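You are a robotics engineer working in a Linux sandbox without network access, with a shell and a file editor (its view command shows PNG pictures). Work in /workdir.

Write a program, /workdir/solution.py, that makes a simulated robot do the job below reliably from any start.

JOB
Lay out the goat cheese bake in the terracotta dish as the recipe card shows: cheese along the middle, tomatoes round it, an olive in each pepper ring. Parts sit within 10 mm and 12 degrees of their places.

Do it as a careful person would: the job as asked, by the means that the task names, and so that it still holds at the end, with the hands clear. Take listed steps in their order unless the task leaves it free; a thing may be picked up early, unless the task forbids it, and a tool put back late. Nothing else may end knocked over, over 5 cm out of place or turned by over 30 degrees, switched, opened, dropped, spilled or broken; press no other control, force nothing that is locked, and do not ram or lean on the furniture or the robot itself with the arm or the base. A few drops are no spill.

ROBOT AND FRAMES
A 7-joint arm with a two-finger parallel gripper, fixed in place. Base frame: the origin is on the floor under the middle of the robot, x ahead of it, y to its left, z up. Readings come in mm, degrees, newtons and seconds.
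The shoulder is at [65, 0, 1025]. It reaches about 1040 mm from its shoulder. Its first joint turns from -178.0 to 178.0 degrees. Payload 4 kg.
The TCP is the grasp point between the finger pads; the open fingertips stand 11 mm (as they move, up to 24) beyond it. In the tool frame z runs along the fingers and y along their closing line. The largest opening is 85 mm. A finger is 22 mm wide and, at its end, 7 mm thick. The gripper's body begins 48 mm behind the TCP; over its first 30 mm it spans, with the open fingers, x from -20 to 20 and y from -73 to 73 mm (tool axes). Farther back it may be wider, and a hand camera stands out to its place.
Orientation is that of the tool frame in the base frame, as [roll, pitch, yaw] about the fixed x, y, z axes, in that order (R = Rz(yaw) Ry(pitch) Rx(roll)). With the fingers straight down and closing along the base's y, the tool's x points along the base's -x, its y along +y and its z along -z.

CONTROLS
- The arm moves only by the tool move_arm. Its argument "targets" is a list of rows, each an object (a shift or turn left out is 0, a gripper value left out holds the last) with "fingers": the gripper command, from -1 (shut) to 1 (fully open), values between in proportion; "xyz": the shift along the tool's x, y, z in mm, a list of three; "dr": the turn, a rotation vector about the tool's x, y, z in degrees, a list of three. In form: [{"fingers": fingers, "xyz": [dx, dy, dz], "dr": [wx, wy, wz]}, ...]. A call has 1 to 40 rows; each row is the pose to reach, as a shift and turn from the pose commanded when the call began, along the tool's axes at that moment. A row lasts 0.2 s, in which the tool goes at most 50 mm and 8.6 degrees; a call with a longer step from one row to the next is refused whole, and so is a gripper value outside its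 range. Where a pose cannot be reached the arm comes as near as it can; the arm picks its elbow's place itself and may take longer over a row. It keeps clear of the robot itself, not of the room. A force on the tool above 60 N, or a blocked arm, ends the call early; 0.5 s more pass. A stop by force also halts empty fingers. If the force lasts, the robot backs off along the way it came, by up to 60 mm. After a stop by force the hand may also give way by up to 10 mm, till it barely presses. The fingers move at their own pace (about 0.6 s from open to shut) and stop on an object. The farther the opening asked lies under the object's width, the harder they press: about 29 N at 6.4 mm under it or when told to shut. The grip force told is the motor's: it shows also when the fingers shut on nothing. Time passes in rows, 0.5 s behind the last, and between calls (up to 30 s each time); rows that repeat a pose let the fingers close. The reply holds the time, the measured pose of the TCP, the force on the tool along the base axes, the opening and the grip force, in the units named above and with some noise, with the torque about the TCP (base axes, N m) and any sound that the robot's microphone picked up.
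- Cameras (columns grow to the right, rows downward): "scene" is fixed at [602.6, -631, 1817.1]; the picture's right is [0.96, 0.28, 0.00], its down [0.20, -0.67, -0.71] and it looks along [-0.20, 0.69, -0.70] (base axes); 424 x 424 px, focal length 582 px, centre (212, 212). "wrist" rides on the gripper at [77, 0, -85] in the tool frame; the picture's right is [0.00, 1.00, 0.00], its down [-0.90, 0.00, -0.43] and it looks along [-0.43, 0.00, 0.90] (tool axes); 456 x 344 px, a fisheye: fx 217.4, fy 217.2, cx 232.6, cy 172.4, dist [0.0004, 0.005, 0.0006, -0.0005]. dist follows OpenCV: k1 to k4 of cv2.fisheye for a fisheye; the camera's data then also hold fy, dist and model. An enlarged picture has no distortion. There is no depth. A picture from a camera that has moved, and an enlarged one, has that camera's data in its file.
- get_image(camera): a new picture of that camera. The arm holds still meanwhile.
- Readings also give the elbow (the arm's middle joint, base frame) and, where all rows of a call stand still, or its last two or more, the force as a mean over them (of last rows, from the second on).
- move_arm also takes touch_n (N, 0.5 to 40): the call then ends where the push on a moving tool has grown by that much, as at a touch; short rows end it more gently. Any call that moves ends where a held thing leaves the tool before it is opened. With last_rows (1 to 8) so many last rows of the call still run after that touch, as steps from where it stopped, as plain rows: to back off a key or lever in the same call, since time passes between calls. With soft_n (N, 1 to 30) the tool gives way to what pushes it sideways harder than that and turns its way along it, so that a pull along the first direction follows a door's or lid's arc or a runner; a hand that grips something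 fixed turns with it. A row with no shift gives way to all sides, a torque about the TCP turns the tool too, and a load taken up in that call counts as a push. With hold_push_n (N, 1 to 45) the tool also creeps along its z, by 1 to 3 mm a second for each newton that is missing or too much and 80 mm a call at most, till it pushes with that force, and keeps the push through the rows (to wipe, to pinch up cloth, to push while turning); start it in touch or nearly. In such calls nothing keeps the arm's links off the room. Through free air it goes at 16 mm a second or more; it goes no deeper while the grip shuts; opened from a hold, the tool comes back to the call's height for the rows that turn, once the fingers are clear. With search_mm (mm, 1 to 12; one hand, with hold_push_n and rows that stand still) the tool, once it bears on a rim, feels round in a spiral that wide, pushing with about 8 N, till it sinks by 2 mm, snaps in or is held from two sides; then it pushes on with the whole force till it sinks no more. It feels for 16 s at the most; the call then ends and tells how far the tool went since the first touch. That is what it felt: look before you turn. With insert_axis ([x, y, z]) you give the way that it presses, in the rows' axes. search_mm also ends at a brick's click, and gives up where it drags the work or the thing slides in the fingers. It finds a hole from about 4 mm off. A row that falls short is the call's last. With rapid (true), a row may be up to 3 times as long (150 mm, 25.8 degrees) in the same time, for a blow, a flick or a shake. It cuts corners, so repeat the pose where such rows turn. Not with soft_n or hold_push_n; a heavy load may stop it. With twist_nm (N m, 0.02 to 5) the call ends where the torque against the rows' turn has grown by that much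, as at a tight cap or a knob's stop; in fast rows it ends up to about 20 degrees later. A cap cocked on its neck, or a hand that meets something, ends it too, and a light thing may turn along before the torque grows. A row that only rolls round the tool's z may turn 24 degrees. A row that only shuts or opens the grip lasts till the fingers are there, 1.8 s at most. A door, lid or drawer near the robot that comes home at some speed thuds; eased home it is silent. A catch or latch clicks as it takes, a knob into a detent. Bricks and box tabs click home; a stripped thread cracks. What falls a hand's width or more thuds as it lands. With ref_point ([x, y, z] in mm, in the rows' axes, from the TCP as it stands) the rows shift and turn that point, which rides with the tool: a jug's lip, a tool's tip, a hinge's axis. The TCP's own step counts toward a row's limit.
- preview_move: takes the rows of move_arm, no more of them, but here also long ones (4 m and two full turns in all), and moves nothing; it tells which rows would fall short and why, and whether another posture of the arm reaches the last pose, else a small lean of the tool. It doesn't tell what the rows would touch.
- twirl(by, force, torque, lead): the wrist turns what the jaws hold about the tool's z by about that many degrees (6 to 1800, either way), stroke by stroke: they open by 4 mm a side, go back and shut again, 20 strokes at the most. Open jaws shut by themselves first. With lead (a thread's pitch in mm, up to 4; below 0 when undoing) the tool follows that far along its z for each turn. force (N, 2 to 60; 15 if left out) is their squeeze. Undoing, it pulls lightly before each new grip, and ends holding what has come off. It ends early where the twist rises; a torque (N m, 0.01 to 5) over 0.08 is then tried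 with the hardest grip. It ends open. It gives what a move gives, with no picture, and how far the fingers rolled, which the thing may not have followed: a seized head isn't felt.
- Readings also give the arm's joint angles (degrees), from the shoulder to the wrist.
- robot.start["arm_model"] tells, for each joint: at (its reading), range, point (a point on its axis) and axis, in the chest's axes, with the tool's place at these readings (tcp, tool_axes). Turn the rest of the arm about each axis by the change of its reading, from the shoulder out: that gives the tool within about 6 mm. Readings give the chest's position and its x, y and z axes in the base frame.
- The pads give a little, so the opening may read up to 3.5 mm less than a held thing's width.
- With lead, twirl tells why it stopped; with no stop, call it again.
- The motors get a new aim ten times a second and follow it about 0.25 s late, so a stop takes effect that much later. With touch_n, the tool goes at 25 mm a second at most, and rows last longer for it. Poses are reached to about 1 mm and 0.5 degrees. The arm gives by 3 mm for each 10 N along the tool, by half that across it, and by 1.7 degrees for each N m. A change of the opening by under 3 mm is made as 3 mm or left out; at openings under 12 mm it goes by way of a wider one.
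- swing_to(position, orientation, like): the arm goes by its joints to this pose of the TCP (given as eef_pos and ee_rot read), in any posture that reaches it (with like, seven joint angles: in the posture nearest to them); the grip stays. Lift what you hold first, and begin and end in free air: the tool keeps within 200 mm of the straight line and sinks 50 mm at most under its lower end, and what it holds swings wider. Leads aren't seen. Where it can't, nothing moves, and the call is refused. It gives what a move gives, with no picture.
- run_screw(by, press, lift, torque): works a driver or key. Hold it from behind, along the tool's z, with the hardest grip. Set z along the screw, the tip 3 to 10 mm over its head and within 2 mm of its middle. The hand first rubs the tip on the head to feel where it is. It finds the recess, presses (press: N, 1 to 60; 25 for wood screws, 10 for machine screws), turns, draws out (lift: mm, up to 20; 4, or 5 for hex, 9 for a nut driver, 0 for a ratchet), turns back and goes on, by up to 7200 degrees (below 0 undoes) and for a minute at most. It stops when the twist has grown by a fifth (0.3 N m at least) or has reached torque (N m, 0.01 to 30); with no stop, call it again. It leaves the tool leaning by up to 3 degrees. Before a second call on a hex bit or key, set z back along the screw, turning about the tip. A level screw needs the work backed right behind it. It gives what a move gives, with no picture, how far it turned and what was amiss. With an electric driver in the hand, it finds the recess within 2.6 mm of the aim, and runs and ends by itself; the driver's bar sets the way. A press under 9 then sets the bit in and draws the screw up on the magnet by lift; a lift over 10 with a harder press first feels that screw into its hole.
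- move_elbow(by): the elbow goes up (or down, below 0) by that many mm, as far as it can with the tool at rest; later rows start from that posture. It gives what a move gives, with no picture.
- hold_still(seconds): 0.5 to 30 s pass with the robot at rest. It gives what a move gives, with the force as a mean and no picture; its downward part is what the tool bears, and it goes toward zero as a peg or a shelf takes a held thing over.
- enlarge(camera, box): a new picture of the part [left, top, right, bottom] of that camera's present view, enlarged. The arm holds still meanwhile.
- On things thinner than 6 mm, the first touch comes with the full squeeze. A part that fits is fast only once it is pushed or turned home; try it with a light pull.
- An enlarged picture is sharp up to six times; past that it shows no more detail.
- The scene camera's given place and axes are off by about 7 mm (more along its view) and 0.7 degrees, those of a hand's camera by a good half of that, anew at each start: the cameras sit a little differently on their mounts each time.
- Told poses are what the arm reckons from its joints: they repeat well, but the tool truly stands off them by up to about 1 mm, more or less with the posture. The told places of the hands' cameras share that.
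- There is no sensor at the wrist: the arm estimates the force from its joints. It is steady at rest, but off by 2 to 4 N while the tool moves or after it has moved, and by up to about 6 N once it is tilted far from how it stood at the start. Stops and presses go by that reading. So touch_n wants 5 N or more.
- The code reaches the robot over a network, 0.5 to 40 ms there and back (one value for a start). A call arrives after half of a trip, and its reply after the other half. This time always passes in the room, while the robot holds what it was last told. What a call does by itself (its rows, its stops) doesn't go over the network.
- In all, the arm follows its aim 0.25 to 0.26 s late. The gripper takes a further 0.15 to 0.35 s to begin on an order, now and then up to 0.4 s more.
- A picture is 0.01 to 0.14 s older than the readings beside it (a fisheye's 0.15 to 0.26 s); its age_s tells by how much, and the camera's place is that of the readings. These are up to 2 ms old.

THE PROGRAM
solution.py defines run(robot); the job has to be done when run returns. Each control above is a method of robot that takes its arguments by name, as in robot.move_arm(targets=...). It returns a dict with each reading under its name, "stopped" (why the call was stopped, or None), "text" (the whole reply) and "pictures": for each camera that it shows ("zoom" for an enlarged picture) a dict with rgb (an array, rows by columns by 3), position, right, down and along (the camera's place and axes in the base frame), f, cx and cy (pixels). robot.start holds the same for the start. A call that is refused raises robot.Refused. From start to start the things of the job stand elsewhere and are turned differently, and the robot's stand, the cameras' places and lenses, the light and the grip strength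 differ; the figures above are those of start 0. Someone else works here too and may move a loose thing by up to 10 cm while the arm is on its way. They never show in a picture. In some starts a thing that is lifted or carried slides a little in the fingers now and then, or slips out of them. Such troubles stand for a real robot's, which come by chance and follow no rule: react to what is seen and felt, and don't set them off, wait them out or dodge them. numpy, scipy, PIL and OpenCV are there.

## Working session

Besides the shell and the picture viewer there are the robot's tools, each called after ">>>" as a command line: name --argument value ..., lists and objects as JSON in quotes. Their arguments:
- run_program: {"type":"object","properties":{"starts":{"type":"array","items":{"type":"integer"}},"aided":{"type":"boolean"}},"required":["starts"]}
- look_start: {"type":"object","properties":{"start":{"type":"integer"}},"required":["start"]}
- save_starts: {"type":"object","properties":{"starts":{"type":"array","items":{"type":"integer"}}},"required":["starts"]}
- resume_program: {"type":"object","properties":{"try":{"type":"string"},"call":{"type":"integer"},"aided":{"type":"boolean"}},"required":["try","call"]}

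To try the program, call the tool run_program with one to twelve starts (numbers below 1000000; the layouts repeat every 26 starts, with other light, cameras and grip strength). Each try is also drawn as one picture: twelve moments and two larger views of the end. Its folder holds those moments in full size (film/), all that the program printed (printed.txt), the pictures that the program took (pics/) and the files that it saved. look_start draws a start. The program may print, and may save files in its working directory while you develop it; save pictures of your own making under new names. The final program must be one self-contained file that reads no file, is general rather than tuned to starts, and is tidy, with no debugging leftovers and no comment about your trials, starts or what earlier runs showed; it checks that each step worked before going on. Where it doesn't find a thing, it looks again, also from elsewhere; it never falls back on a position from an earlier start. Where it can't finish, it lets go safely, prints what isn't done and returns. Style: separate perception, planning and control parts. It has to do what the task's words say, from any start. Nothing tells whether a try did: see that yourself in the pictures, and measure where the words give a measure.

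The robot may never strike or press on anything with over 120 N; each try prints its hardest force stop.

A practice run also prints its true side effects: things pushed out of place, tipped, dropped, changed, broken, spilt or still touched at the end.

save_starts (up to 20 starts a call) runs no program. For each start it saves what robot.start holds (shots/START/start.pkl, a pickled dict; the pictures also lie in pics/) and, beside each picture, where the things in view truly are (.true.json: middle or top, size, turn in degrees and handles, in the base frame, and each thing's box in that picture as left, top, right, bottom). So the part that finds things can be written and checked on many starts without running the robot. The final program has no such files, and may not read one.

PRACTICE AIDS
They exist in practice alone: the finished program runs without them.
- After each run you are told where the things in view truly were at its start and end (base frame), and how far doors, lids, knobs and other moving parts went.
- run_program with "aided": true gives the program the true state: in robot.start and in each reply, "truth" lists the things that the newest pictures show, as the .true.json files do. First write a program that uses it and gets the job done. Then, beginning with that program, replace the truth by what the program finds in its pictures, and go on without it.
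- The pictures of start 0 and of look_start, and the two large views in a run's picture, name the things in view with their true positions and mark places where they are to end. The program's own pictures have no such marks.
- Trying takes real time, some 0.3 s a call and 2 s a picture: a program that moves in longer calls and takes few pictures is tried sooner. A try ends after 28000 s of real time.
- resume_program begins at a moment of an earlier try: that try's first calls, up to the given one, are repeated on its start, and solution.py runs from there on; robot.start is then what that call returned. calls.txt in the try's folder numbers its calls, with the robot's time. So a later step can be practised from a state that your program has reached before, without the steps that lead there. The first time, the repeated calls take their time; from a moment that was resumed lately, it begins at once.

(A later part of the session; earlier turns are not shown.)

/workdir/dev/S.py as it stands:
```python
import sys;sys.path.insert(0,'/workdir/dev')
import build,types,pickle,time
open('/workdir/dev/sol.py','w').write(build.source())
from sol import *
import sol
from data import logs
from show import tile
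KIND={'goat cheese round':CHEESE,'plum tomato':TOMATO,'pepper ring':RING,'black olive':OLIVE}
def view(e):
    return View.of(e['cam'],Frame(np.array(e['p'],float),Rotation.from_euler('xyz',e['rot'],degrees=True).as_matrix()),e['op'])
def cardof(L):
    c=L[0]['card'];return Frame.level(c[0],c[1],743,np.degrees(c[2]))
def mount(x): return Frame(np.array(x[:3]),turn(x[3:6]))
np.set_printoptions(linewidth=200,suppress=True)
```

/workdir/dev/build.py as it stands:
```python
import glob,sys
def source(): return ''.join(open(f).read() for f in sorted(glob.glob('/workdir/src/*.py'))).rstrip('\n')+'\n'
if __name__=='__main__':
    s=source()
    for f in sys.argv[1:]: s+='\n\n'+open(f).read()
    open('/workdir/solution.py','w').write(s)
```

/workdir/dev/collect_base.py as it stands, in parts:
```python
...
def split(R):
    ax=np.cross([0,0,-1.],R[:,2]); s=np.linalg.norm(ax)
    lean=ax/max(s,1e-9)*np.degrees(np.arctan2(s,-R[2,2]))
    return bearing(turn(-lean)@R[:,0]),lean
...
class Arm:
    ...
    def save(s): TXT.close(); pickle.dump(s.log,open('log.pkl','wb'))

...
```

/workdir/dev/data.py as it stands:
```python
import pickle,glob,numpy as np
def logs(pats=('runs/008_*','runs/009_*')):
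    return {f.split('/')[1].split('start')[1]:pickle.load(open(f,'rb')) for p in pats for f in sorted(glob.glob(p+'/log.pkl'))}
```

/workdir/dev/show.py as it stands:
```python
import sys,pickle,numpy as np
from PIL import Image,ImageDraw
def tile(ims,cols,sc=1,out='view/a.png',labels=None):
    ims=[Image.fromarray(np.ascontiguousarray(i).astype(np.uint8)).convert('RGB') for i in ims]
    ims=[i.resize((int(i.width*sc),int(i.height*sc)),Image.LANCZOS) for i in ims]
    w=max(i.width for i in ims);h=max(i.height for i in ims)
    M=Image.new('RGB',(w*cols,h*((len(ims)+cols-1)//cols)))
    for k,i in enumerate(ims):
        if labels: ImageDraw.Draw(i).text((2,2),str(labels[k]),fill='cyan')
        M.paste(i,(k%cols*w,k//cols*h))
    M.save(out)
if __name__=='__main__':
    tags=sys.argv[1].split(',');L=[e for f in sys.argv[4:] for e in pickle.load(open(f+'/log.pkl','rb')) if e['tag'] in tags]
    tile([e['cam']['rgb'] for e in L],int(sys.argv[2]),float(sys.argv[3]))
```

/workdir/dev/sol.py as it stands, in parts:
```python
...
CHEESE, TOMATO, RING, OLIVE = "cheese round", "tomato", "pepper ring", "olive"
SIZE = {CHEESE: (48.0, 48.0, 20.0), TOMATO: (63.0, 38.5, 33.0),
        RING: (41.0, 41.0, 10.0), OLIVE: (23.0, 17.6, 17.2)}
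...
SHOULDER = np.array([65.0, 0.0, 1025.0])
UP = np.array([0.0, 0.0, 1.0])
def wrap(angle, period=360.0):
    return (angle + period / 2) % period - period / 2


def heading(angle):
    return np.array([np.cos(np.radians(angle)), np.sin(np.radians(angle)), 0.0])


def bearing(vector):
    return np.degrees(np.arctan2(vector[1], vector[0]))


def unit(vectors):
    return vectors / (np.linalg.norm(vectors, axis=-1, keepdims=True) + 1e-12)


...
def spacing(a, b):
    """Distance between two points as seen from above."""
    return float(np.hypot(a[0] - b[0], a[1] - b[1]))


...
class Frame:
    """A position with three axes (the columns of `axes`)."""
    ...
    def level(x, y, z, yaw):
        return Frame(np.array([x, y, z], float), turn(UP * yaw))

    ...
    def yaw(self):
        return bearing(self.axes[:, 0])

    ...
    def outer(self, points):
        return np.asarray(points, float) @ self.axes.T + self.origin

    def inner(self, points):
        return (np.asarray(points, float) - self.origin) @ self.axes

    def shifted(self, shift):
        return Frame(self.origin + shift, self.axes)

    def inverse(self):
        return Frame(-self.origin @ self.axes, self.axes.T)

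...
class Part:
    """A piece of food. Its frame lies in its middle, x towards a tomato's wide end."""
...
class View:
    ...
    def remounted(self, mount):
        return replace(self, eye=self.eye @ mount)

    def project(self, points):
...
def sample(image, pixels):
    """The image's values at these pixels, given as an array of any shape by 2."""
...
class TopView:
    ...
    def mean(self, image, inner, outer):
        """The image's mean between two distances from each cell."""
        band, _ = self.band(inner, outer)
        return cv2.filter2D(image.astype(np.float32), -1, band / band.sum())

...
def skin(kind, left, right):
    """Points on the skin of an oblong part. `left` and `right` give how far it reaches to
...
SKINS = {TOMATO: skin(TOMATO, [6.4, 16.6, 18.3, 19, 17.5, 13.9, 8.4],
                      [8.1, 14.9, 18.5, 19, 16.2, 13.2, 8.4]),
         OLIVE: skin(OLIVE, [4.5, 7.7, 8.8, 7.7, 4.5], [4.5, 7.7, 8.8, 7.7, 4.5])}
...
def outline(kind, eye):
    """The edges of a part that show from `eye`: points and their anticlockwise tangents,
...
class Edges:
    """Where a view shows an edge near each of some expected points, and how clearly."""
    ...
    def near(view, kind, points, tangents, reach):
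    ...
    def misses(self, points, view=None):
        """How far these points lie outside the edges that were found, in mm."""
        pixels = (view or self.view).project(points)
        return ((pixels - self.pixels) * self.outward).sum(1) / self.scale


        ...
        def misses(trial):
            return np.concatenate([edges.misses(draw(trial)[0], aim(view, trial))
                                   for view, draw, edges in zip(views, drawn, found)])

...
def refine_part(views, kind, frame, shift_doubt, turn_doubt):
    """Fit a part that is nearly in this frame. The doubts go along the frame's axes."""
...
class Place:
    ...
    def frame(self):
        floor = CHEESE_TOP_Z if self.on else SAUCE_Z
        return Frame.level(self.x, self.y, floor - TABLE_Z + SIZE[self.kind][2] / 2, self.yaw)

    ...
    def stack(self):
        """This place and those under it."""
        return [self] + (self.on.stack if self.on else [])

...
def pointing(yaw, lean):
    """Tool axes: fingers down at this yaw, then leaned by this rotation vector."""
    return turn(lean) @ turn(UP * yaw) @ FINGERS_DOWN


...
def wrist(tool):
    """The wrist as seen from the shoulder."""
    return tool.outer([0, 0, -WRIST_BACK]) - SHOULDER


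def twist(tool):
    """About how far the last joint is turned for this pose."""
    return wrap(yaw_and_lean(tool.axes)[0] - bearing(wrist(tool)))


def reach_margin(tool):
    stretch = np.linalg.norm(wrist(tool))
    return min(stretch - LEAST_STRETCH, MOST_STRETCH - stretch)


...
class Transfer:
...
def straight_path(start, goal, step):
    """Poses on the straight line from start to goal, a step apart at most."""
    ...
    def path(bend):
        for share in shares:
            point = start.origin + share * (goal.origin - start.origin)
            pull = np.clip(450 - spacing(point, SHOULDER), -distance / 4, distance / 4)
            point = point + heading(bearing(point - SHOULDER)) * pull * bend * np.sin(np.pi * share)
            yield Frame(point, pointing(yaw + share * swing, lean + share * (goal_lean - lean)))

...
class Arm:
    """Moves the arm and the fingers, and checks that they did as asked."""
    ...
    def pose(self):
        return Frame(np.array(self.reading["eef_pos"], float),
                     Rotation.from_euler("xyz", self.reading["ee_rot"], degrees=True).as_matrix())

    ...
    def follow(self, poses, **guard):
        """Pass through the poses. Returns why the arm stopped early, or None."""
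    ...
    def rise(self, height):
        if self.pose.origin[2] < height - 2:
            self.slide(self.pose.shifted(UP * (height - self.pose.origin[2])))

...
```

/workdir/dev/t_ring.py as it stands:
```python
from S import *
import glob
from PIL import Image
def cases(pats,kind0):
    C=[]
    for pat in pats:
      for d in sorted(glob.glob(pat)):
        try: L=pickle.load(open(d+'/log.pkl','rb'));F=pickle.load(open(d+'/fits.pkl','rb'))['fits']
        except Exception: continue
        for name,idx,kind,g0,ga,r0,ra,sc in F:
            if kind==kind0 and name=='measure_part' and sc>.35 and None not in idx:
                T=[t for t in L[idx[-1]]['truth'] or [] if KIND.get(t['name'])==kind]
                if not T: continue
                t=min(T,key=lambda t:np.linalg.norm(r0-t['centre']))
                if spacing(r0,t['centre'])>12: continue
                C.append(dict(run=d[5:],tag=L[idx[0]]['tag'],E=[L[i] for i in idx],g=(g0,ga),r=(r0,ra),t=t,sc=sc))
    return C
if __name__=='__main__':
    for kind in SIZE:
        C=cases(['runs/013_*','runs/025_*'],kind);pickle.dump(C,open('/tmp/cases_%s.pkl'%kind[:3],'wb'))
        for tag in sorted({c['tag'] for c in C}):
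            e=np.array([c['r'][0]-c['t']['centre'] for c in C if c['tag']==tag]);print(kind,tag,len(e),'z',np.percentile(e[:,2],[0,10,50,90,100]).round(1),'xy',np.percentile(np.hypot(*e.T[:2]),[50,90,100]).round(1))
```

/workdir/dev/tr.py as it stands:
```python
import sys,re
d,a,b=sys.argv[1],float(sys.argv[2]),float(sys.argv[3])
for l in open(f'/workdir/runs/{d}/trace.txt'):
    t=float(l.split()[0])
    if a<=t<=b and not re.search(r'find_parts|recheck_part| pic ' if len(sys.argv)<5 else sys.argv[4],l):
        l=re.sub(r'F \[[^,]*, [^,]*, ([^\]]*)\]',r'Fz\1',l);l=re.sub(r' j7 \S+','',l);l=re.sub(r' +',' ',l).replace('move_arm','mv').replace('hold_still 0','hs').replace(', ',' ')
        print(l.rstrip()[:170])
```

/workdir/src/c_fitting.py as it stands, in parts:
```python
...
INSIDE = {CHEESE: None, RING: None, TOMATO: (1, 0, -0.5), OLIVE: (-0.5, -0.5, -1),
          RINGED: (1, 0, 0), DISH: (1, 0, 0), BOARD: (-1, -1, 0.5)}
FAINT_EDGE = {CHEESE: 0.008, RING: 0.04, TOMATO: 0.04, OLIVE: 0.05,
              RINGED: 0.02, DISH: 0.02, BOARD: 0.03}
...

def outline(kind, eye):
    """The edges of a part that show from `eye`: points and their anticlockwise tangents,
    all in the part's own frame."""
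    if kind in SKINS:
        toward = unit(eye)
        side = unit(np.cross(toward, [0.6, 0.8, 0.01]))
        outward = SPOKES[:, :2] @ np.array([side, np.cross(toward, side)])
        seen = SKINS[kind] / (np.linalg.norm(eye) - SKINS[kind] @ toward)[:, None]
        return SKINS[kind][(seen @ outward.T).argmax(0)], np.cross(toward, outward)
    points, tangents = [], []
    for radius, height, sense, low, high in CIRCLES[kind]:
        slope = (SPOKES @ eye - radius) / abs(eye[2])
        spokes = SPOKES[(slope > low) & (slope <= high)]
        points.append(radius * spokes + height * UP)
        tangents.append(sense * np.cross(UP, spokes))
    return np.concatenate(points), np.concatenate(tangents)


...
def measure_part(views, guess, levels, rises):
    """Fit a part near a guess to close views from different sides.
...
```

```bash
cd /workdir; python3 dev/tr.py 030_start12 92 116 'find_parts|recheck_part| pic ' | cut -c1-150; echo; grep -h TROUBLE runs/030_*/trace.txt | cut -c8- | sort | uniq -c | sort -rn; python3 - <<'E'
import pickle
d=pickle.load(open('/tmp/tom30.pkl','rb'));print(type(d),len(d));print([type(x) for x in d[0]] if isinstance(d[0],(tuple,list)) else d[0].keys())
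E
cat dev/t_sil.py
```

```text
 92.7 #47 mv 3 [435.8 82.5 780.2] Fz0.0 op 52.8/52.7 g 0.1
 93.8 #48 hs [435.8 82.5 780.2] Fz-0.1 op 52.8/52.7 g 0.0
 95.3 #49 mv 5 [446.1 85.8 818.7] Fz-1.1 op 52.8/52.7 g 0.1
 96.6 #50 mv 4 [446.6 85.3 852.8] Fz-1.7 op 52.8/52.7 g 0.1
 98.5 #51 mv 7 [422.6 69.0 948.3] Fz-1.7 op 85.3/85.0 g 0.0
 98.5 measure_dish [489.1 81.2] -0.1 | err [-1.9 0.2] -0.1 sup 0.81
 100.3 #54 mv 6 [442.1 -29.4 947.7] Fz-1.9 op 85.3/85.0 g 0.0
 100.3 measure_part cheese [430.4 80.8 761.3] yaw -0 tilt 0 sc 0.59 | err [-1.6 -0.2 0.3] dyaw 0 truetilt 0
 100.3 RESULT cheese round at (-60 0) in the dish [0.7 0. ]
 100.3 ==== FILL cheese round at (0 0) in the dish
 103.1 #56 mv 15 [361.3 -269.0 922.8] Fz-1.7 op 85.3/85.0 g 0.0
 103.9 #57 move_elbow 0 [361.1 -268.6 922.5] Fz-1.7 op 85.3/85.0 g 0.1
 104.7 #58 mv 6 [361.8 -269.6 922.6] Fz-1.7 op 85.3/85.0 g 0.1
 105.5 #59 move_elbow 0 [361.7 -269.6 922.6] Fz-1.7 op 85.3/85.0 g 0.1
 106.2 #60 mv 6 [362.5 -271.0 922.4] Fz-1.1 op 85.3/85.0 g 0.1
 107.0 #61 move_elbow 0 [362.5 -270.9 922.4] Fz-1.1 op 85.3/85.0 g 0.1
 107.7 #62 mv 6 [363.1 -272.3 923.5] Fz-1.3 op 85.3/85.0 g 0.0
 108.5 #63 move_elbow 0 [363.1 -272.3 923.5] Fz-1.2 op 85.3/85.0 g 0.1
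 109.2 #64 mv 6 [363.6 -273.5 923.5] Fz-1.3 op 85.3/85.0 g 0.2
 110.1 #65 move_elbow 0 [363.6 -273.5 923.5] Fz-1.2 op 85.3/85.0 g 0.1
 110.1 TROUBLE the arm did not get there
 113.4 #66 mv 14 [425.3 69.2 946.5] Fz-0.8 op 85.3/85.0 g 0.0

      6 TROUBLE the fingers did not get hold of the olive
      4 TROUBLE the fingers did not get hold of the cheese round
      2 TROUBLE the tomato has moved
      2 TROUBLE the tomato could not be made out
      2 TROUBLE the olive slipped out
      2 TROUBLE no tomato lies where one was seen
      1 TROUBLE the tomato slipped out
      1 TROUBLE the cheese round slipped out
      1 TROUBLE the arm did not get there
      1 TROUBLE stopped on the way: stopped in row 8: the held thing left the tool; the commanded pose is now the measured one
      1 TROUBLE stopped on the way: stopped in row 6: the held thing left the tool; the commanded pose is now the measured one
<class 'list'> 77
dict_keys(['run', 'tag', 'E', 'g', 'r', 't', 'sc'])
from S import *
from t_ring import cases
from PIL import Image
C=[c for c in cases(['runs/030_*'],TOMATO) if c['tag']=='inspect' and c['t']['centre'][2]<763 and c['t']['tilt']<3]
pickle.dump(C,open('/tmp/tom30.pkl','wb'));print(len(C))
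S=4;W=[]
for c in C[:36]:
    t=c['t'];f=Frame.level(*c['r'][0][:2],t['centre'][2],t['yaw']);v=view(c['E'][0]).remounted(mount(c['E'][0]['mount']))
    x,y=np.meshgrid(np.arange(-36,36,1/3.6),np.arange(24,-24,-1/3.6));P=f.outer(np.stack([x,y,0*x],-1))
    im=sample(v.picture['rgb'],v.project(P)).copy();pts,_=outline(TOMATO,f.inner(v.eye.origin))
    e=f.inner(v.eye.origin);pts=e+(pts-e)*(e[2]/(e[2]-pts[:,2:]))
    for p in pts: cv2.circle(im,(int((p[0]+36)*3.6),int((24-p[1])*3.6)),1,(0,255,255),-1)
    cv2.putText(im,'%s s%.2f'%(c['run'][9:],c['sc']),(2,12),0,.4,(0,0,255),1);W.append(im)
Image.fromarray(np.vstack([np.hstack(W[i:i+6]) for i in range(0,36,6)])).save('view/a.png')
```

```bash
cd /workdir; cat dev/t_ring.py | head -40; ls runs/030_start12; sed -n '54,68p' runs/030_start12/calls.txt | cut -c1-330
```

```text
from S import *
import glob
from PIL import Image
def cases(pats,kind0):
    C=[]
    for pat in pats:
      for d in sorted(glob.glob(pat)):
        try: L=pickle.load(open(d+'/log.pkl','rb'));F=pickle.load(open(d+'/fits.pkl','rb'))['fits']
        except Exception: continue
        for name,idx,kind,g0,ga,r0,ra,sc in F:
            if kind==kind0 and name=='measure_part' and sc>.35 and None not in idx:
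                T=[t for t in L[idx[-1]]['truth'] or [] if KIND.get(t['name'])==kind]
                if not T: continue
                t=min(T,key=lambda t:np.linalg.norm(r0-t['centre']))
                if spacing(r0,t['centre'])>12: continue
                C.append(dict(run=d[5:],tag=L[idx[0]]['tag'],E=[L[i] for i in idx],g=(g0,ga),r=(r0,ra),t=t,sc=sc))
    return C
if __name__=='__main__':
    for kind in SIZE:
        C=cases(['runs/013_*','runs/025_*'],kind);pickle.dump(C,open('/tmp/cases_%s.pkl'%kind[:3],'wb'))
        for tag in sorted({c['tag'] for c in C}):
            e=np.array([c['r'][0]-c['t']['centre'] for c in C if c['tag']==tag]);print(kind,tag,len(e),'z',np.percentile(e[:,2],[0,10,50,90,100]).round(1),'xy',np.percentile(np.hypot(*e.T[:2]),[50,90,100]).round(1))
calls.txt
film
film.png
fits.pkl
log.pkl
pics
printed.txt
solution.py
trace.txt
54 100.3 s move_arm
55 100.3 s enlarge
56 103.1 s move_arm
57 103.9 s move_elbow
58 104.7 s move_arm
59 105.5 s move_elbow
60 106.2 s move_arm
61 107.0 s move_elbow
62 107.7 s move_arm
63 108.5 s move_elbow
64 109.2 s move_arm
65 110.1 s move_elbow
66 113.4 s move_arm
67 116.3 s move_elbow
68 116.3 s enlarge
```

```bash
cd /workdir; cat > dev/exp13.py <<'E'
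def run(robot):
    np.set_printoptions(suppress=True,precision=1)
    print(robot.start['text'])
    arm=Arm(robot);print(arm.pose.origin,twist(arm.pose),reach_margin(arm.pose),wrist(arm.pose),arm.pose.tilt)
    print([(j['at'],j['range']) for j in robot.start.get('arm_model',{}).get('joints',[])] if isinstance(robot.start.get('arm_model'),dict) else None)
    for d in ([10,-30,0],[30,0,0],[0,-60,0]):
        s=arm.pose.inverse()@arm.pose.shifted(np.array(d,float))
        print(d,robot.preview_move(targets=[{'xyz':s.origin.tolist()}])['text'])
    print(robot.move_elbow(by=100.)['text'])
E
python3 dev/build.py dev/exp13.py; grep -n 'find_parts cheese' runs/030_start12/trace.txt | head -3
```

```text
28:  46.8 find_parts cheese round (266,-6)0.89 (372,-428)0.87 (300,-198)0.78
36:  63.0 find_parts cheese round (260,-6)0.84
42:  67.3 find_parts cheese round (260,-6)0.84
```

>>> resume_program --try "030_start12" --call 56 --aided true

```text
start 12: the program ran to its end; ended at 104 s after 4 calls; force stops 0; side effects: none; picture: runs/031_start12/film.png
truly, at the start (base frame, mm): terracotta dish middle [491.0, 81.0, 762.0], turned 180.0 degrees; plum tomato middle [362.0, 428.0, 760.0], turned 0.0 degrees; plum tomato middle [357.0, 338.0, 760.0], turned 7.0 degrees; plum tomato middle [447.0, 424.0, 760.0], turned 4.0 degrees; plum tomato middle [442.0, 334.0, 760.0], turned -9.0 degrees; plum tomato middle [532.0, 420.0, 760.0], turned -8.0 degrees; plum tomato middle [527.0, 330.0, 760.0], turned 6.0 degrees; goat cheese round middle [303.0, -198.0, 762.0], turned 7.0 degrees; pepper ring middle [627.0, -277.0, 745.0], turned 110.0 degrees; black olive middle [251.0, -222.0, 748.0], turned -92.0 degrees; goat cheese round middle [262.0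, -5.0, 750.0], turned 33.0 degrees; pepper ring middle [331.0, -106.0, 745.0], turned -55.0 degrees; black olive middle [271.0, -414.0, 748.0], turned -161.0 degrees; goat cheese round middle [371.0, -429.0, 750.0], turned 54.0 degrees; pepper ring middle [517.0, -183.0, 757.0], turned -69.0 degrees; black olive middle [398.0, -258.0, 760.0], turned 23.0 degrees
truly, at the end (base frame, mm): terracotta dish middle [491.0, 81.0, 762.0], turned 180.0 degrees; plum tomato middle [362.0, 428.0, 760.0], turned 0.0 degrees; plum tomato middle [357.0, 338.0, 760.0], turned 7.0 degrees; plum tomato middle [447.0, 424.0, 760.0], turned 4.0 degrees; plum tomato middle [442.0, 334.0, 760.0], turned -9.0 degrees; plum tomato middle [532.0, 420.0, 760.0], turned -8.0 degrees; plum tomato middle [527.0, 330.0, 760.0], turned 6.0 degrees; goat cheese round middle [303.0, -198.0, 762.0], turned 7.0 degrees; pepper ring middle [627.0, -277.0, 745.0], turned 110.0 degrees; black olive middle [251.0, -222.0, 748.0], turned -92.0 degrees; goat cheese round middle [432.0, 81.0, 761.0], turned 48.0 degrees; pepper ring middle [331.0, -106.0, 745.0], turned -55.0 degrees; black olive middle [271.0, -414.0, 748.0], turned -161.0 degrees; goat cheese round middle [371.0, -429.0, 750.0], turned 54.0 degrees; pepper ring middle [517.0, -183.0, 757.0], turned -69.0 degrees; black olive middle [398.0, -258.0, 760.0], turned 23.0 degrees
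clock: 103.1
eef_pos: [361.1, -269.3, 922.8]
ee_rot: [-179.0, -1.2, -35.4]
contact_force: [-0.5, 0.4, -1.7]
moment: [-0.06, -0.22, 0.02]
opening: 85.3
gripper_force: 0.0
joint angles: [-175.4, -51.0, -89.2, 104.9, -53.4, 81.7, 62.4]
elbow: [388.9, 38.0, 1284.0]
out of reach, approached as far as the arm can: row 9 (row 9: joint 1 at its end (1 is at the shoulder); short by 4.0 mm and 1.0 degrees)
joints allow a turn about the tool's z of: [240.0, -110.0]
chest position: [-0.0, -0.1, 1025.1]
chest axes: [[1.0, 0.0, 0.0], [0.0, 1.0, 0.0], [0.0, 0.0, 1.0]]
[ 361.1 -269.3  922.8] 7.788386726233938 165.60362381035577 [ 287.7 -269.9  207.2] 1.562003129444065
[]
[10, -30, 0] would fall short: row 1 (row 1: joint 1 at its end (1 is at the shoulder); short by 30.0 mm and 0.0 degrees; another posture of the arm reaches the last pose)
[30, 0, 0] every row is in reach
[0, -60, 0] would fall short: row 1 (row 1: joint 1 at its end (1 is at the shoulder); short by 59.0 mm and 0.0 degrees; another posture of the arm reaches the last pose)
clock: 104.0
eef_pos: [361.2, -268.4, 922.6]
ee_rot: [-178.9, -1.2, -35.3]
contact_force: [0.0, 1.3, -2.0]
moment: [-0.18, -0.19, -0.03]
opening: 85.3
gripper_force: 0.0
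joint angles: [-175.4, -50.2, -90.1, 105.0, -52.8, 80.8, 61.9]
elbow: [384.9, 37.9, 1289.0]
out of reach, approached as far as the arm can: row 1
chest position: [-0.0, -0.1, 1025.1]
chest axes: [[1.0, 0.0, 0.0], [0.0, 1.0, 0.0], [0.0, 0.0, 1.0]]
```

```bash
cd /workdir; python3 - <<'E'
import pickle
for s in range(26):
    d=pickle.load(open(f'shots/{s}/start.pkl','rb'));print(s,d['joint angles'],d['eef_pos'])
print(d['arm_model'])
E
cat > dev/exp13.py <<'E'
def run(robot):
    np.set_printoptions(suppress=True,precision=1)
    arm=Arm(robot)
    def show(tag): r=arm.reading;print(tag,r['clock'],r['eef_pos'],r['joint angles'],r['elbow'],r['stopped'],[l for l in r['text'].split('\n') if ':' not in l[:16]])
    def swing():
        r=arm.reading
        try:
            arm.reading=robot.swing_to(position=r['eef_pos'],orientation=r['ee_rot'],like=[float(bearing(wrist(arm.pose))),20,0,90,0,75,float(twist(arm.pose))]);show('swung')
        except robot.Refused as e: print('refused',e)
    arm.rise(1100);show('risen')
    swing()
    side=bearing(np.array(arm.reading['elbow'])-SHOULDER)
    goal=Frame(SHOULDER+440*heading(side)+75*UP,pointing(side,0*UP))
    arm.follow(straight_path(arm.pose,goal,40));show('there')
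    swing()
E
python3 dev/build.py dev/exp13.py
```

```text
0 [85.4, 12.3, -22.4, 91.7, 4.8, 76.8, 71.5] [-30.9, 375.5, 1056.1]
1 [7.6, 31.2, -33.0, 81.2, 17.2, 72.5, 138.2] [493.8, 227.3, 984.5]
2 [49.4, 14.8, -0.2, 82.8, 0.0, 82.4, 130.3] [330.6, 319.6, 1080.7]
3 [53.9, 17.3, -1.3, 91.4, 0.4, 71.2, 124.8] [302.4, 346.2, 1016.0]
4 [44.6, 21.5, -4.7, 86.9, 1.8, 71.6, 130.4] [361.5, 336.7, 1008.9]
5 [59.9, 25.8, -0.2, 83.1, 0.1, 71.1, 119.9] [298.9, 416.9, 992.4]
6 [89.3, 8.3, -1.1, 89.8, 0.2, 81.9, 89.6] [57.2, 372.0, 1087.5]
7 [2.8, 17.0, -35.6, 87.6, 10.0, 78.7, 140.8] [414.3, 199.1, 1058.2]
8 [-7.0, 27.1, -43.1, 87.9, 19.0, 72.5, 141.4] [476.3, 163.2, 999.7]
9 [64.0, 16.8, -1.8, 82.5, 0.5, 80.7, 114.2] [239.3, 392.9, 1067.4]
10 [60.0, 16.8, -0.1, 87.1, 0.0, 76.0, 119.9] [271.8, 371.1, 1042.2]
11 [75.3, 25.7, -2.6, 82.9, 1.2, 71.5, 101.9] [166.5, 467.7, 995.1]
12 [-48.1, 45.9, -97.2, 90.1, 45.7, 95.0, 132.9] [459.8, 1.9, 1044.7]
13 [95.6, 21.4, -0.6, 78.9, 0.1, 79.8, 83.8] [10.0, 459.2, 1051.3]
14 [-1.6, 13.5, 30.1, 87.5, -6.8, 80.7, -148.0] [427.7, -168.9, 1072.9]
15 [80.5, 17.0, -1.4, 88.5, 0.4, 74.5, 97.9] [121.4, 421.4, 1033.7]
16 [-2.1, 31.2, -38.3, 79.4, 19.4, 75.9, 143.1] [515.3, 173.2, 1002.8]
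17 [88.1, 18.9, 7.8, 79.3, -2.5, 81.9, 99.6] [115.5, 444.7, 1068.7]
18 [44.9, 15.6, -1.5, 89.8, 0.3, 74.6, 133.5] [347.5, 300.9, 1037.3]
19 [17.8, 29.6, -23.0, 80.9, 11.7, 71.8, 138.3] [476.6, 261.5, 985.5]
20 [69.2, 16.4, 3.7, 78.6, -1.1, 85.0, 114.4] [230.9, 397.5, 1092.1]
21 [93.8, 18.7, -6.4, 81.2, 2.0, 80.1, 79.6] [-5.4, 438.9, 1060.6]
22 [-9.9, 16.3, -46.0, 88.4, 11.9, 80.3, 143.0] [415.2, 164.7, 1068.9]
23 [66.1, 19.6, -0.9, 92.1, 0.3, 68.3, 113.0] [230.0, 398.3, 995.8]
24 [31.2, 13.1, -12.2, 89.6, 2.8, 77.7, 136.3] [360.8, 260.8, 1058.6]
25 [34.2, 26.6, -6.3, 74.8, 2.9, 78.7, 139.5] [449.0, 306.4, 1030.7]
{'at': [34.25, 26.63, -6.31, 74.78, 2.88, 78.7, 139.54], 'range': [[-175.0, 175.0], [-126.0, 126.0], [-175.0, 175.0], [2.0, 145.0], [-175.0, 175.0], [-117.0, 117.0], [-175.0, 175.0]], 'point': [[60.0, 0.0, -128.4], [63.0, -4.4, 0.0], [144.6, 43.4, 188.1], [218.4, 101.3, 376.4], [369.9, 238.8, 336.1], [448.8, 306.4, 315.4], [448.8, 306.6, 147.9]], 'axis': [[0.0, 0.0, 1.0], [-0.5628, 0.8266, 0.0], [-0.3705, -0.2522, -0.8939], [-0.6406, 0.7663, 0.0492], [-0.7463, -0.6364, 0.1952], [-0.6489, 0.7609, -0.0001], [-0.0006, -0.0004, 1.0]], 'slides': [False, False, False, False, False, False, False], 'tcp': [448.9, 306.6, 5.9], 'tool_axes': [[-1.0, 0.0, -0.0006], [0.0, 1.0, 0.0004], [0.0006, 0.0004, -1.0]]}
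```

>>> resume_program --try "030_start12" --call 56 --aided true

```text
start 12: the program ran to its end; ended at 114 s after 4 calls; force stops 0; side effects: none; picture: runs/032_start12/film.png
truly, at the start (base frame, mm): terracotta dish middle [491.0, 81.0, 762.0], turned 180.0 degrees; plum tomato middle [362.0, 428.0, 760.0], turned 0.0 degrees; plum tomato middle [357.0, 338.0, 760.0], turned 7.0 degrees; plum tomato middle [447.0, 424.0, 760.0], turned 4.0 degrees; plum tomato middle [442.0, 334.0, 760.0], turned -9.0 degrees; plum tomato middle [532.0, 420.0, 760.0], turned -8.0 degrees; plum tomato middle [527.0, 330.0, 760.0], turned 6.0 degrees; goat cheese round middle [303.0, -198.0, 762.0], turned 7.0 degrees; pepper ring middle [627.0, -277.0, 745.0], turned 110.0 degrees; black olive middle [251.0, -222.0, 748.0], turned -92.0 degrees; goat cheese round middle [262.0, -5.0, 750.0], turned 33.0 degrees; pepper ring middle [331.0, -106.0, 745.0], turned -55.0 degrees; black olive middle [271.0, -414.0, 748.0], turned -161.0 degrees; goat cheese round middle [371.0, -429.0, 750.0], turned 54.0 degrees; pepper ring middle [517.0, -183.0, 757.0], turned -69.0 degrees; black olive middle [398.0, -258.0, 760.0], turned 23.0 degrees
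truly, at the end (base frame, mm): terracotta dish middle [491.0, 81.0, 762.0], turned 180.0 degrees; plum tomato middle [362.0, 428.0, 760.0], turned 0.0 degrees; plum tomato middle [357.0, 338.0, 760.0], turned 7.0 degrees; plum tomato middle [447.0, 424.0, 760.0], turned 4.0 degrees; plum tomato middle [442.0, 334.0, 760.0], turned -9.0 degrees; plum tomato middle [532.0, 420.0, 760.0], turned -8.0 degrees; plum tomato middle [527.0, 330.0, 760.0], turned 6.0 degrees; goat cheese round middle [303.0, -198.0, 762.0], turned 7.0 degrees; pepper ring middle [627.0, -277.0, 745.0], turned 110.0 degrees; black olive middle [251.0, -222.0, 748.0], turned -92.0 degrees; goat cheese round middle [432.0, 81.0, 761.0], turned 48.0 degrees; pepper ring middle [331.0, -106.0, 745.0], turned -55.0 degrees; black olive middle [271.0, -414.0, 748.0], turned -161.0 degrees; goat cheese round middle [371.0, -429.0, 750.0], turned 54.0 degrees; pepper ring middle [517.0, -183.0, 757.0], turned -69.0 degrees; black olive middle [398.0, -258.0, 760.0], turned 23.0 degrees
risen 105.2 [361.0, -268.3, 1099.5] [-174.1, -38.9, -80.8, 82.2, -41.0, 101.8, 50.6] [326.1, 37.8, 1349.1] None ["joints allow a turn about the tool's z of: [230.0, -140.0]"]
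swung 111.6 [361.4, -268.2, 1099.6] [-47.9, 11.9, -6.4, 83.3, 0.0, 83.9, 6.2] [114.2, -67.0, 1437.0] None []
there 113.3 [324.8, -354.5, 1099.9] [-52.8, 17.7, 0.5, 75.3, 0.2, 86.9, -0.4] [133.1, -104.9, 1426.1] None ["joints allow a turn about the tool's z of: [190.0, -220.0]"]
swung 114.3 [324.8, -354.4, 1100.0] [-48.0, 17.5, 7.5, 75.5, -1.9, 86.9, 1.6] [141.0, -97.9, 1426.0] None []
```

```bash
cd /workdir; cat > dev/tomfit2.py <<'E'
from S import *
from scipy.optimize import least_squares
C=pickle.load(open('/tmp/tom30.pkl','rb'))
data=[([view(e).remounted(mount(e['mount'])) for e in c['E']],c) for c in C]
N=int(sys.argv[1])
old=[CubicSpline(np.linspace(0,np.pi,9),[0,*s,0])(np.linspace(0,np.pi,N+2))[1:-1] for s in ([6.4,16.6,18.3,19,17.5,13.9,8.4],[8.1,14.9,18.5,19,16.2,13.2,8.4])]
x=np.r_[old[0],old[1],63,33.];x0=x.copy()
def setx(x): sol.SIZE[TOMATO]=(x[-2],38.5,x[-1]);return skin(TOMATO,x[:N],x[N:2*N])
def poses():
    out=[]
    for V,c in data:
        t=c['t'];f=Frame.level(*c['r'][0][:2],t['centre'][2]+.3,t['yaw'])
        out.append(refine_part(V,TOMATO,f,[3,3,.3],[.01,.01,.01]))
    return out
for reach in (3,3,2.5,2,2,1.5,1.5):
    sk=sol.SKINS[TOMATO]=setx(x);obs=[];P=poses()
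    off=np.median([p.frame.inner(c['t']['centre']) for p,(V,c) in zip(P,data)],0)*[1,1,0]
    for p,(V,c) in zip(P,data):
        f=Frame(p.frame.outer(off),p.frame.axes)
        for v in V:
            q,t=outline(TOMATO,f.inner(v.eye.origin));idx=[np.abs(sk-k).sum(1).argmin() for k in q]
            obs.append((f,idx,Edges.near(v,TOMATO,f.outer(q),t@f.axes.T,reach)))
    def res(x):
        sk=setx(x);return np.concatenate([e.misses(f.outer(sk[i]))*e.weights for f,i,e in obs]+[(x-x0)*.3])
    r=least_squares(res,x,loss='cauchy',f_scale=.4,max_nfev=8);x=r.x
    print('off',off.round(2),'score',np.percentile([p.score for p in P],[0,10,50,90]).round(2),'res',np.median(abs(r.fun)).round(2))
print(x[:N].round(1).tolist(),x[N:2*N].round(1).tolist(),x[-2:].round(1))
E
(time python3 dev/tomfit2.py 7 > /tmp/f7.txt) 2>&1 | grep real & python3 dev/tomfit2.py 11 > /tmp/f11.txt; wait; cat /tmp/f7.txt /tmp/f11.txt
```

```text
real	0m41.453s
off [ 0.7   0.67 -0.  ] score [0.24 0.6  0.67 0.72] res 0.34
off [ 0.26  0.06 -0.  ] score [0.38 0.55 0.67 0.72] res 0.38
off [ 0.22  0.08 -0.  ] score [0.37 0.59 0.71 0.75] res 0.34
off [ 0.26 -0.02 -0.  ] score [0.4  0.55 0.69 0.75] res 0.35
off [ 0.19  0.08 -0.  ] score [0.38 0.54 0.69 0.75] res 0.32
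off [ 0.14  0.06 -0.  ] score [0.4  0.55 0.69 0.76] res 0.31
off [ 0.14 -0.02 -0.  ] score [0.39 0.57 0.68 0.77] res 0.29
[5.6, 15.2, 14.0, 7.0, 16.0, 12.6, 9.8] [7.0, 14.7, 19.0, 19.3, 16.5, 9.8, 11.0] [60.1 34.2]
off [ 0.68  0.67 -0.  ] score [0.23 0.6  0.66 0.72] res 0.32
off [ 0.13  0.02 -0.  ] score [0.36 0.6  0.67 0.73] res 0.31
off [ 0.15  0.06 -0.  ] score [0.41 0.58 0.69 0.76] res 0.33
off [ 0.21  0.06 -0.  ] score [0.4  0.57 0.68 0.76] res 0.36
off [ 0.16  0.06 -0.  ] score [0.38 0.58 0.7  0.77] res 0.31
off [ 0.18  0.03 -0.  ] score [0.35 0.58 0.71 0.77] res 0.26
off [ 0.12  0.01 -0.  ] score [0.38 0.6  0.72 0.79] res 0.28
[-6.1, 9.0, 14.9, 12.6, -16.6, -13.8, 13.6, 15.3, 14.2, 8.7, 8.3] [5.7, 9.6, 14.9, 18.1, 19.7, 19.4, 17.7, 15.1, 14.6, 9.7, 10.2] [60.1 32.3]
```

```bash
cd /workdir; cat > dev/t_sil2.py <<'E'
from S import *
from PIL import Image
C=pickle.load(open('/tmp/tom30.pkl','rb'));R=10;A=[];B=[]
x,y=np.meshgrid(np.arange(-38,38,1/R),np.arange(25,-25,-1/R))
for c in C:
    if c['sc']<.62: continue
    t=c['t'];f=Frame.level(*c['r'][0][:2],t['centre'][2],t['yaw']);v=view(c['E'][0]).remounted(mount(c['E'][0]['mount']))
    e=f.inner(v.eye.origin)
    if np.hypot(*e[:2])>25: continue
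    A.append(sample(v.picture['rgb'].astype(np.float32),v.project(f.outer(np.stack([x,y,0*x],-1)))))
print(len(A));im=(np.mean(A,0)*1.5).clip(0,255).astype(np.uint8)
pts,_=outline(TOMATO,np.array([0,0,240.]))
for p in pts: cv2.circle(im,(int((p[0]+38)*R),int((25-p[1])*R)),2,(0,255,255),-1)
for k in range(-30,31,10):
    cv2.line(im,((k+38)*R,0),((k+38)*R,10),(255,255,255))
for k in range(-20,21,10):
    cv2.line(im,(0,(25-k)*R),(10,(25-k)*R),(255,255,255))
Image.fromarray(im).save('view/a.png');np.save('/tmp/tommean.npy',np.mean(A,0))
E
python3 dev/t_sil2.py
```

```text
48
```

View /workdir/view/a.png

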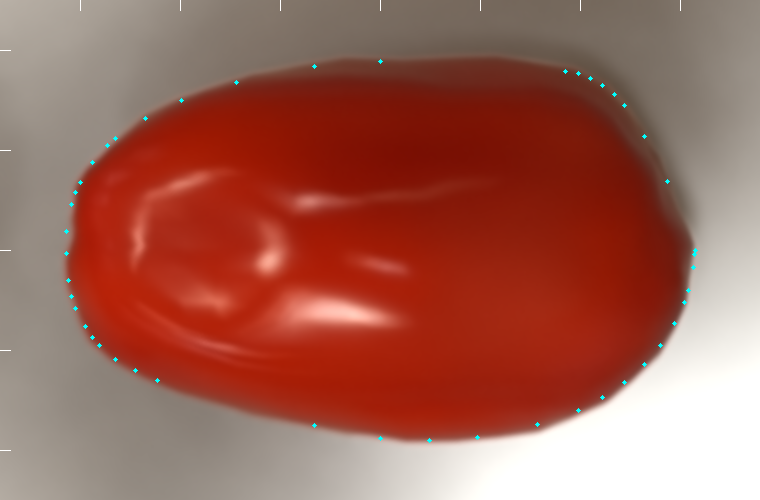

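```bash
cd /workdir; cat > dev/t_sc.py <<'E'
import re,glob,sys,numpy as np
rows={}
for d in sorted(glob.glob(sys.argv[1])):
    last=''
    for l in open(d+'/trace.txt'):
        m=re.search(r' pic \d+ (\w+)',l)
        if m: last=m[1]
        m=re.search(r'(measure_part|recheck_part) (\w+).*? \[(.*?)\] yaw.* sc (\S+) \| err \[(.*?)\] dyaw (\S+) truetilt (\S+)',l)
        if m:
            e=np.array(m[5].split(),float);rows.setdefault((m[2],m[1],last),[]).append((float(m[4]),np.hypot(*e[:2]),e[2],abs((float(m[6])+90)%180-90),d[5:],l.split()[0],m[7]))
for k,r in sorted(rows.items()):
    a=np.array([x[:4] for x in r]);print(k,len(r),'score',np.percentile(a[:,0],[0,5,50]).round(2),'xy',np.percentile(a[:,1],[50,95,100]).round(1),'yaw',np.percentile(a[:,3],[50,95,100]))
    if len(sys.argv)>2 and k[0]==sys.argv[2]:
        for x in sorted(r):
            if x[0]<.5 and k[2]!='view_dish' or x[3]>5: print('     ',np.round(x[:4],2),*x[4:])
E
python3 dev/t_sc.py 'runs/030_*' tomato
```

```text
('cheese', 'measure_part', 'inspect') 43 score [0.75 0.76 0.85] xy [1.1 2.7 3.2] yaw [0. 0. 0.]
('cheese', 'measure_part', 'view_dish') 57 score [0.4  0.51 0.58] xy [1.  2.3 2.7] yaw [0. 0. 0.]
('cheese', 'recheck_part', 'pick') 42 score [0.33 0.5  0.91] xy [ 1.1 51.6 84.5] yaw [0. 0. 0.]
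('cheese', 'recheck_part', 'view_dish') 592 score [0.26 0.4  0.58] xy [1.3 2.7 7.6] yaw [0. 0. 0.]
('olive', 'measure_part', 'inspect') 101 score [0.53 0.59 0.83] xy [1.5 2.9 3.6] yaw [ 1. 12. 58.]
('olive', 'recheck_part', 'pick') 59 score [0.61 0.67 0.83] xy [1.4 2.7 3.4] yaw [ 1.  12.3 30. ]
('olive', 'recheck_part', 'view_dish') 94 score [0.09 0.16 0.59] xy [ 1.5  3.4 15.3] yaw [ 2.  9. 20.]
('pepper', 'measure_part', 'inspect') 37 score [0.77 0.79 0.88] xy [1.2 2.4 2.7] yaw [0. 0. 0.]
('pepper', 'measure_part', 'view_dish') 38 score [0.59 0.64 0.72] xy [1.1 2.5 2.6] yaw [0. 0. 0.]
('pepper', 'recheck_part', 'pick') 37 score [0.79 0.88 0.9 ] xy [1.3 3.2 3.4] yaw [0. 0. 0.]
('pepper', 'recheck_part', 'view_dish') 237 score [0.27 0.59 0.72] xy [1.3 2.7 7.3] yaw [0. 0. 0.]
('tomato', 'measure_part', 'inspect') 78 score [0.44 0.48 0.64] xy [1.5 3.1 5.4] yaw [ 1.    6.15 11.  ]
      [0.44 0.54 0.5  5.  ] 030_start4 224.7 0
      [0.44 3.12 0.5  7.  ] 030_start4 302.4 0
      [0.46 1.14 0.5  6.  ] 030_start10 193.3 0
      [ 0.46  3.98  0.5  11.  ] 030_start4 313.2 0
      [0.48 2.88 0.5  3.  ] 030_start11 201.4 0
      [ 0.49  5.36  0.5  10.  ] 030_start16 298.6 0
      [0.55 2.5  0.5  6.  ] 030_start10 320.6 0
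      [0.55 3.83 0.5  8.  ] 030_start9 307.7 0
('tomato', 'measure_part', 'view_dish') 81 score [0.42 0.49 0.65] xy [1.4 3.2 3.6] yaw [1. 5. 5.]
('tomato', 'recheck_part', 'pick') 75 score [0.02 0.53 0.75] xy [  1.4   3.9 102.2] yaw [ 0.   4.9 16. ]
      [2.000e-02 8.929e+01 5.000e-01 7.000e+00] 030_start4 206.9 0
      [7.0000e-02 1.0223e+02 5.0000e-01 1.0000e+00] 030_start13 280.2 0
      [ 0.47  3.52  0.5  16.  ] 030_start4 317.6 0
      [ 0.47  5.58  0.4  11.  ] 030_start16 323.6 0
      [ 0.55  4.3   0.4  13.  ] 030_start9 336.6 0
('tomato', 'recheck_part', 'view_dish') 817 score [0.37 0.53 0.66] xy [1.4 3.1 3.7] yaw [1. 4. 5.]
```

```bash
cd /workdir; cat > dev/t_tom.py <<'E'
from S import *
from t_ring import cases
from PIL import Image
import os
if not os.path.exists('/tmp/tomall.pkl'): pickle.dump(cases(['runs/030_*'],TOMATO),open('/tmp/tomall.pkl','wb'))
C=pickle.load(open('/tmp/tomall.pkl','rb'))
def views(c): return [view(e).remounted(mount(e['mount'])) for e in c['E']]
def draw(c,frame,R=3.8):
    out=[]
    for v in views(c):
        t=c['t'];f=Frame.level(*t['centre'],t['yaw'])
        x,y=np.meshgrid(np.arange(-42,42,1/R),np.arange(30,-30,-1/R));P=f.outer(np.stack([x,y,0*x],-1))
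        im=(sample(v.picture['rgb'],v.project(P))*1.3).clip(0,255).astype(np.uint8);pts,_=outline(TOMATO,frame.inner(v.eye.origin));pts=f.inner(frame.outer(pts))
        e=f.inner(v.eye.origin);pts=e+(pts-e)*(e[2]/(e[2]-pts[:,2:]))
        for p in pts: cv2.circle(im,(int((p[0]+42)*R),int((30-p[1])*R)),1,(0,255,255),-1)
        cv2.putText(im,'%s s%.2f dy%.0f'%(c['run'][9:],c['sc'],wrap(frame.yaw-t['yaw'])),(2,12),0,.45,(255,255,0),1);out.append(im)
    return np.hstack(out)
if __name__=='__main__':
    B=sorted(C,key=lambda c:-abs(wrap(Frame(*c['r']).yaw-c['t']['yaw'],180)))
    B=[c for c in B if c['tag']=='inspect'][:4]+[c for c in B if c['tag']!='inspect'][:4]
    W=[draw(c,Frame(*c['r'])) for c in B]
    Image.fromarray(np.vstack([np.hstack(W[i:i+2]) for i in range(0,8,2)])).save('view/a.png')
E
python3 dev/t_tom.py
```

```text
(no output)
```

View /workdir/view/a.png

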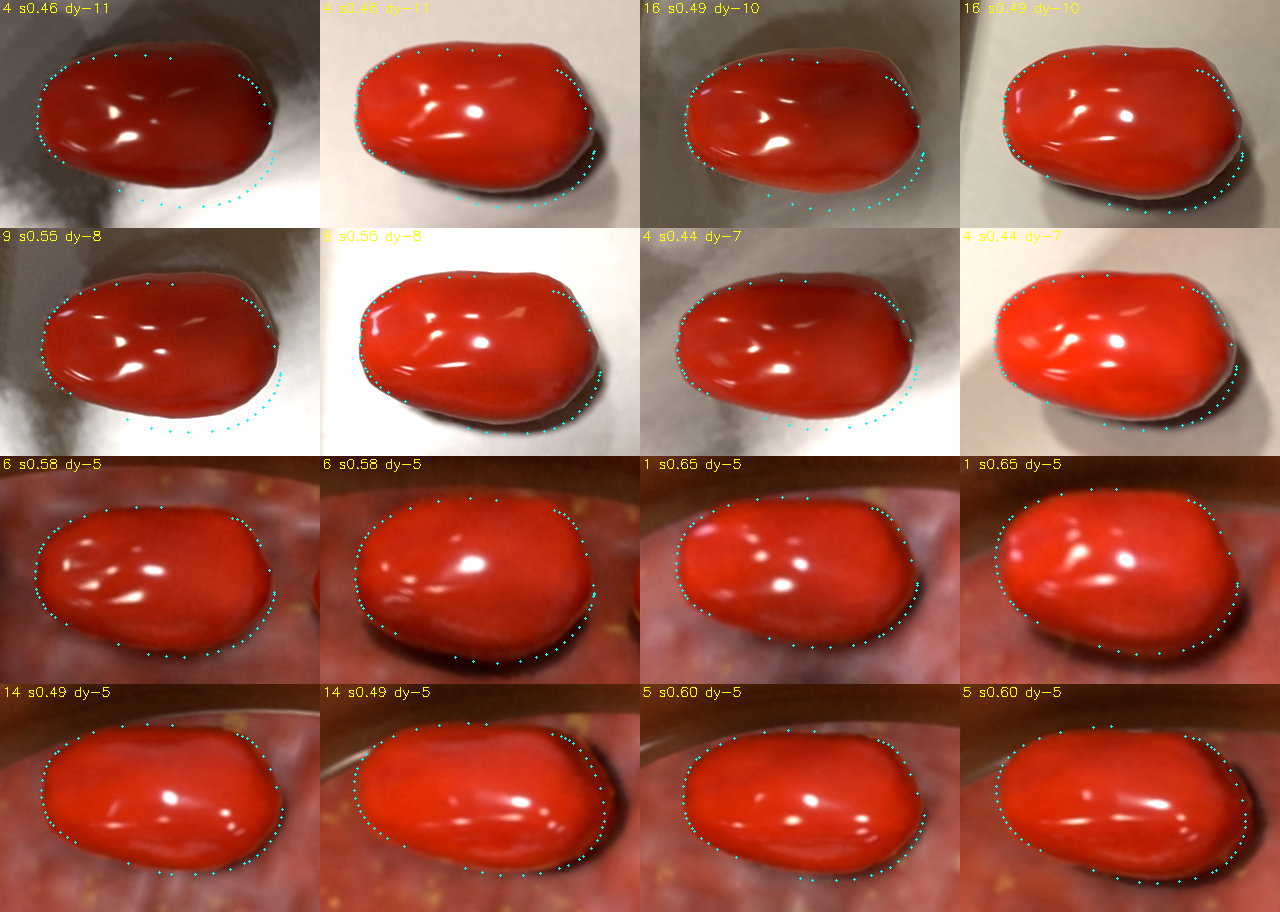

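```bash
cd /workdir; python3 - <<'E'
s=open('src/c_fitting.py').read()
old=s[s.index("        seen = SKINS[kind] /"):s.index("    points, tangents = [], []")]
new='''        seen = SKINS[kind] / (np.linalg.norm(eye) - SKINS[kind] @ toward)[:, None]
        points = spread(SKINS[kind][(seen @ outward.T).argmax(0)], toward)
        return points, unit(np.roll(points, -1, 0) - np.roll(points, 1, 0))
'''
s=s.replace(old,new)
s=s.replace('''def outline(kind, eye):''','''def spread(loop, toward):
    """The points of a loop, spaced evenly as seen from this direction."""
    closed = np.r_[loop, loop[:1]]
    run = np.r_[0, np.linalg.norm(np.cross(np.diff(closed, axis=0), toward), axis=1).cumsum()]
    even = np.linspace(0, run[-1], len(loop), endpoint=False)
    return np.column_stack([np.interp(even, run, values) for values in closed.T])


def outline(kind, eye):''')
open('src/c_fitting.py','w').write(s)
E
cat > dev/t_tom2.py <<'E'
from t_tom import *
import ast
def ev(tag):
    for grp,sel in (('tray',lambda c:c['tag']=='inspect'),('dish',lambda c:c['tag']!='inspect')):
        R=[]
        for c,V in D:
            if not sel(c): continue
            g=Part(TOMATO,Frame.level(*c['g'][0][:2],c['t']['centre'][2]+.4,0));p=measure_part(V,g,[c['t']['centre'][2]-16.1],[0])
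            R.append([wrap(p.frame.yaw-c['t']['yaw']),spacing(p.centre,c['t']['centre']),p.score])
        R=np.array(R);y=wrap(R[:,0],180)
        print(tag,grp,len(R),'flip',(abs(R[:,0])>90).sum(),'yaw mean %.1f sd %.1f max %.1f'%(y.mean(),y.std(),abs(y).max()),'xy',np.percentile(R[:,1],[50,95,100]).round(1),'sc',np.percentile(R[:,2],[0,5,50]).round(2),flush=True)
D=[(c,views(c)) for c in C]
if __name__=='__main__':
    for a in sys.argv[1:]:
        w,f=ast.literal_eval(a);sol.INSIDE[TOMATO]=w;sol.FAINT_EDGE[TOMATO]=f;ev(a)
E
python3 dev/t_tom2.py '((1,0,-.5),.04)' '((1,0,0),.04)' '((1,0,-.25),.04)' > /tmp/a.txt & python3 dev/t_tom2.py '((1,0,-.5),.07)' '((1,0,-.8),.05)' '((1,.5,-.25),.04)' > /tmp/b.txt; wait; cat /tmp/a.txt /tmp/b.txt
```

```text
((1,0,-.5),.04) tray 78 flip 0 yaw mean 0.6 sd 0.6 max 1.9 xy [1.3 2.5 3.2] sc [0.56 0.6  0.65]
((1,0,-.5),.04) dish 81 flip 3 yaw mean 0.2 sd 2.2 max 6.0 xy [1.5 3.2 3.7] sc [0.42 0.45 0.6 ]
((1,0,0),.04) tray 78 flip 0 yaw mean 0.7 sd 0.6 max 2.1 xy [1.3 2.5 3.3] sc [0.52 0.56 0.61]
((1,0,0),.04) dish 81 flip 0 yaw mean 0.3 sd 2.1 max 5.8 xy [1.5 2.8 3.6] sc [0.4  0.48 0.6 ]
((1,0,-.25),.04) tray 78 flip 0 yaw mean 0.6 sd 0.7 max 2.0 xy [1.3 2.5 3.2] sc [0.55 0.58 0.64]
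((1,0,-.25),.04) dish 81 flip 1 yaw mean 0.0 sd 2.3 max 5.7 xy [1.4 3.2 3.7] sc [0.41 0.46 0.61]
((1,0,-.5),.07) tray 78 flip 0 yaw mean 0.6 sd 0.6 max 1.9 xy [1.3 2.3 3.2] sc [0.53 0.58 0.62]
((1,0,-.5),.07) dish 81 flip 1 yaw mean 0.1 sd 2.2 max 6.0 xy [1.5 3.2 3.7] sc [0.39 0.43 0.57]
((1,0,-.8),.05) tray 78 flip 0 yaw mean 0.6 sd 0.7 max 1.9 xy [1.3 2.5 3.2] sc [0.57 0.6  0.65]
((1,0,-.8),.05) dish 81 flip 1 yaw mean 0.2 sd 2.5 max 7.7 xy [1.5 3.2 4.7] sc [0.41 0.43 0.59]
((1,.5,-.25),.04) tray 78 flip 0 yaw mean 0.8 sd 0.6 max 2.0 xy [1.3 2.5 3.2] sc [0.53 0.59 0.64]
((1,.5,-.25),.04) dish 81 flip 0 yaw mean 0.3 sd 2.2 max 5.4 xy [1.5 3.3 3.7] sc [0.45 0.47 0.62]
```

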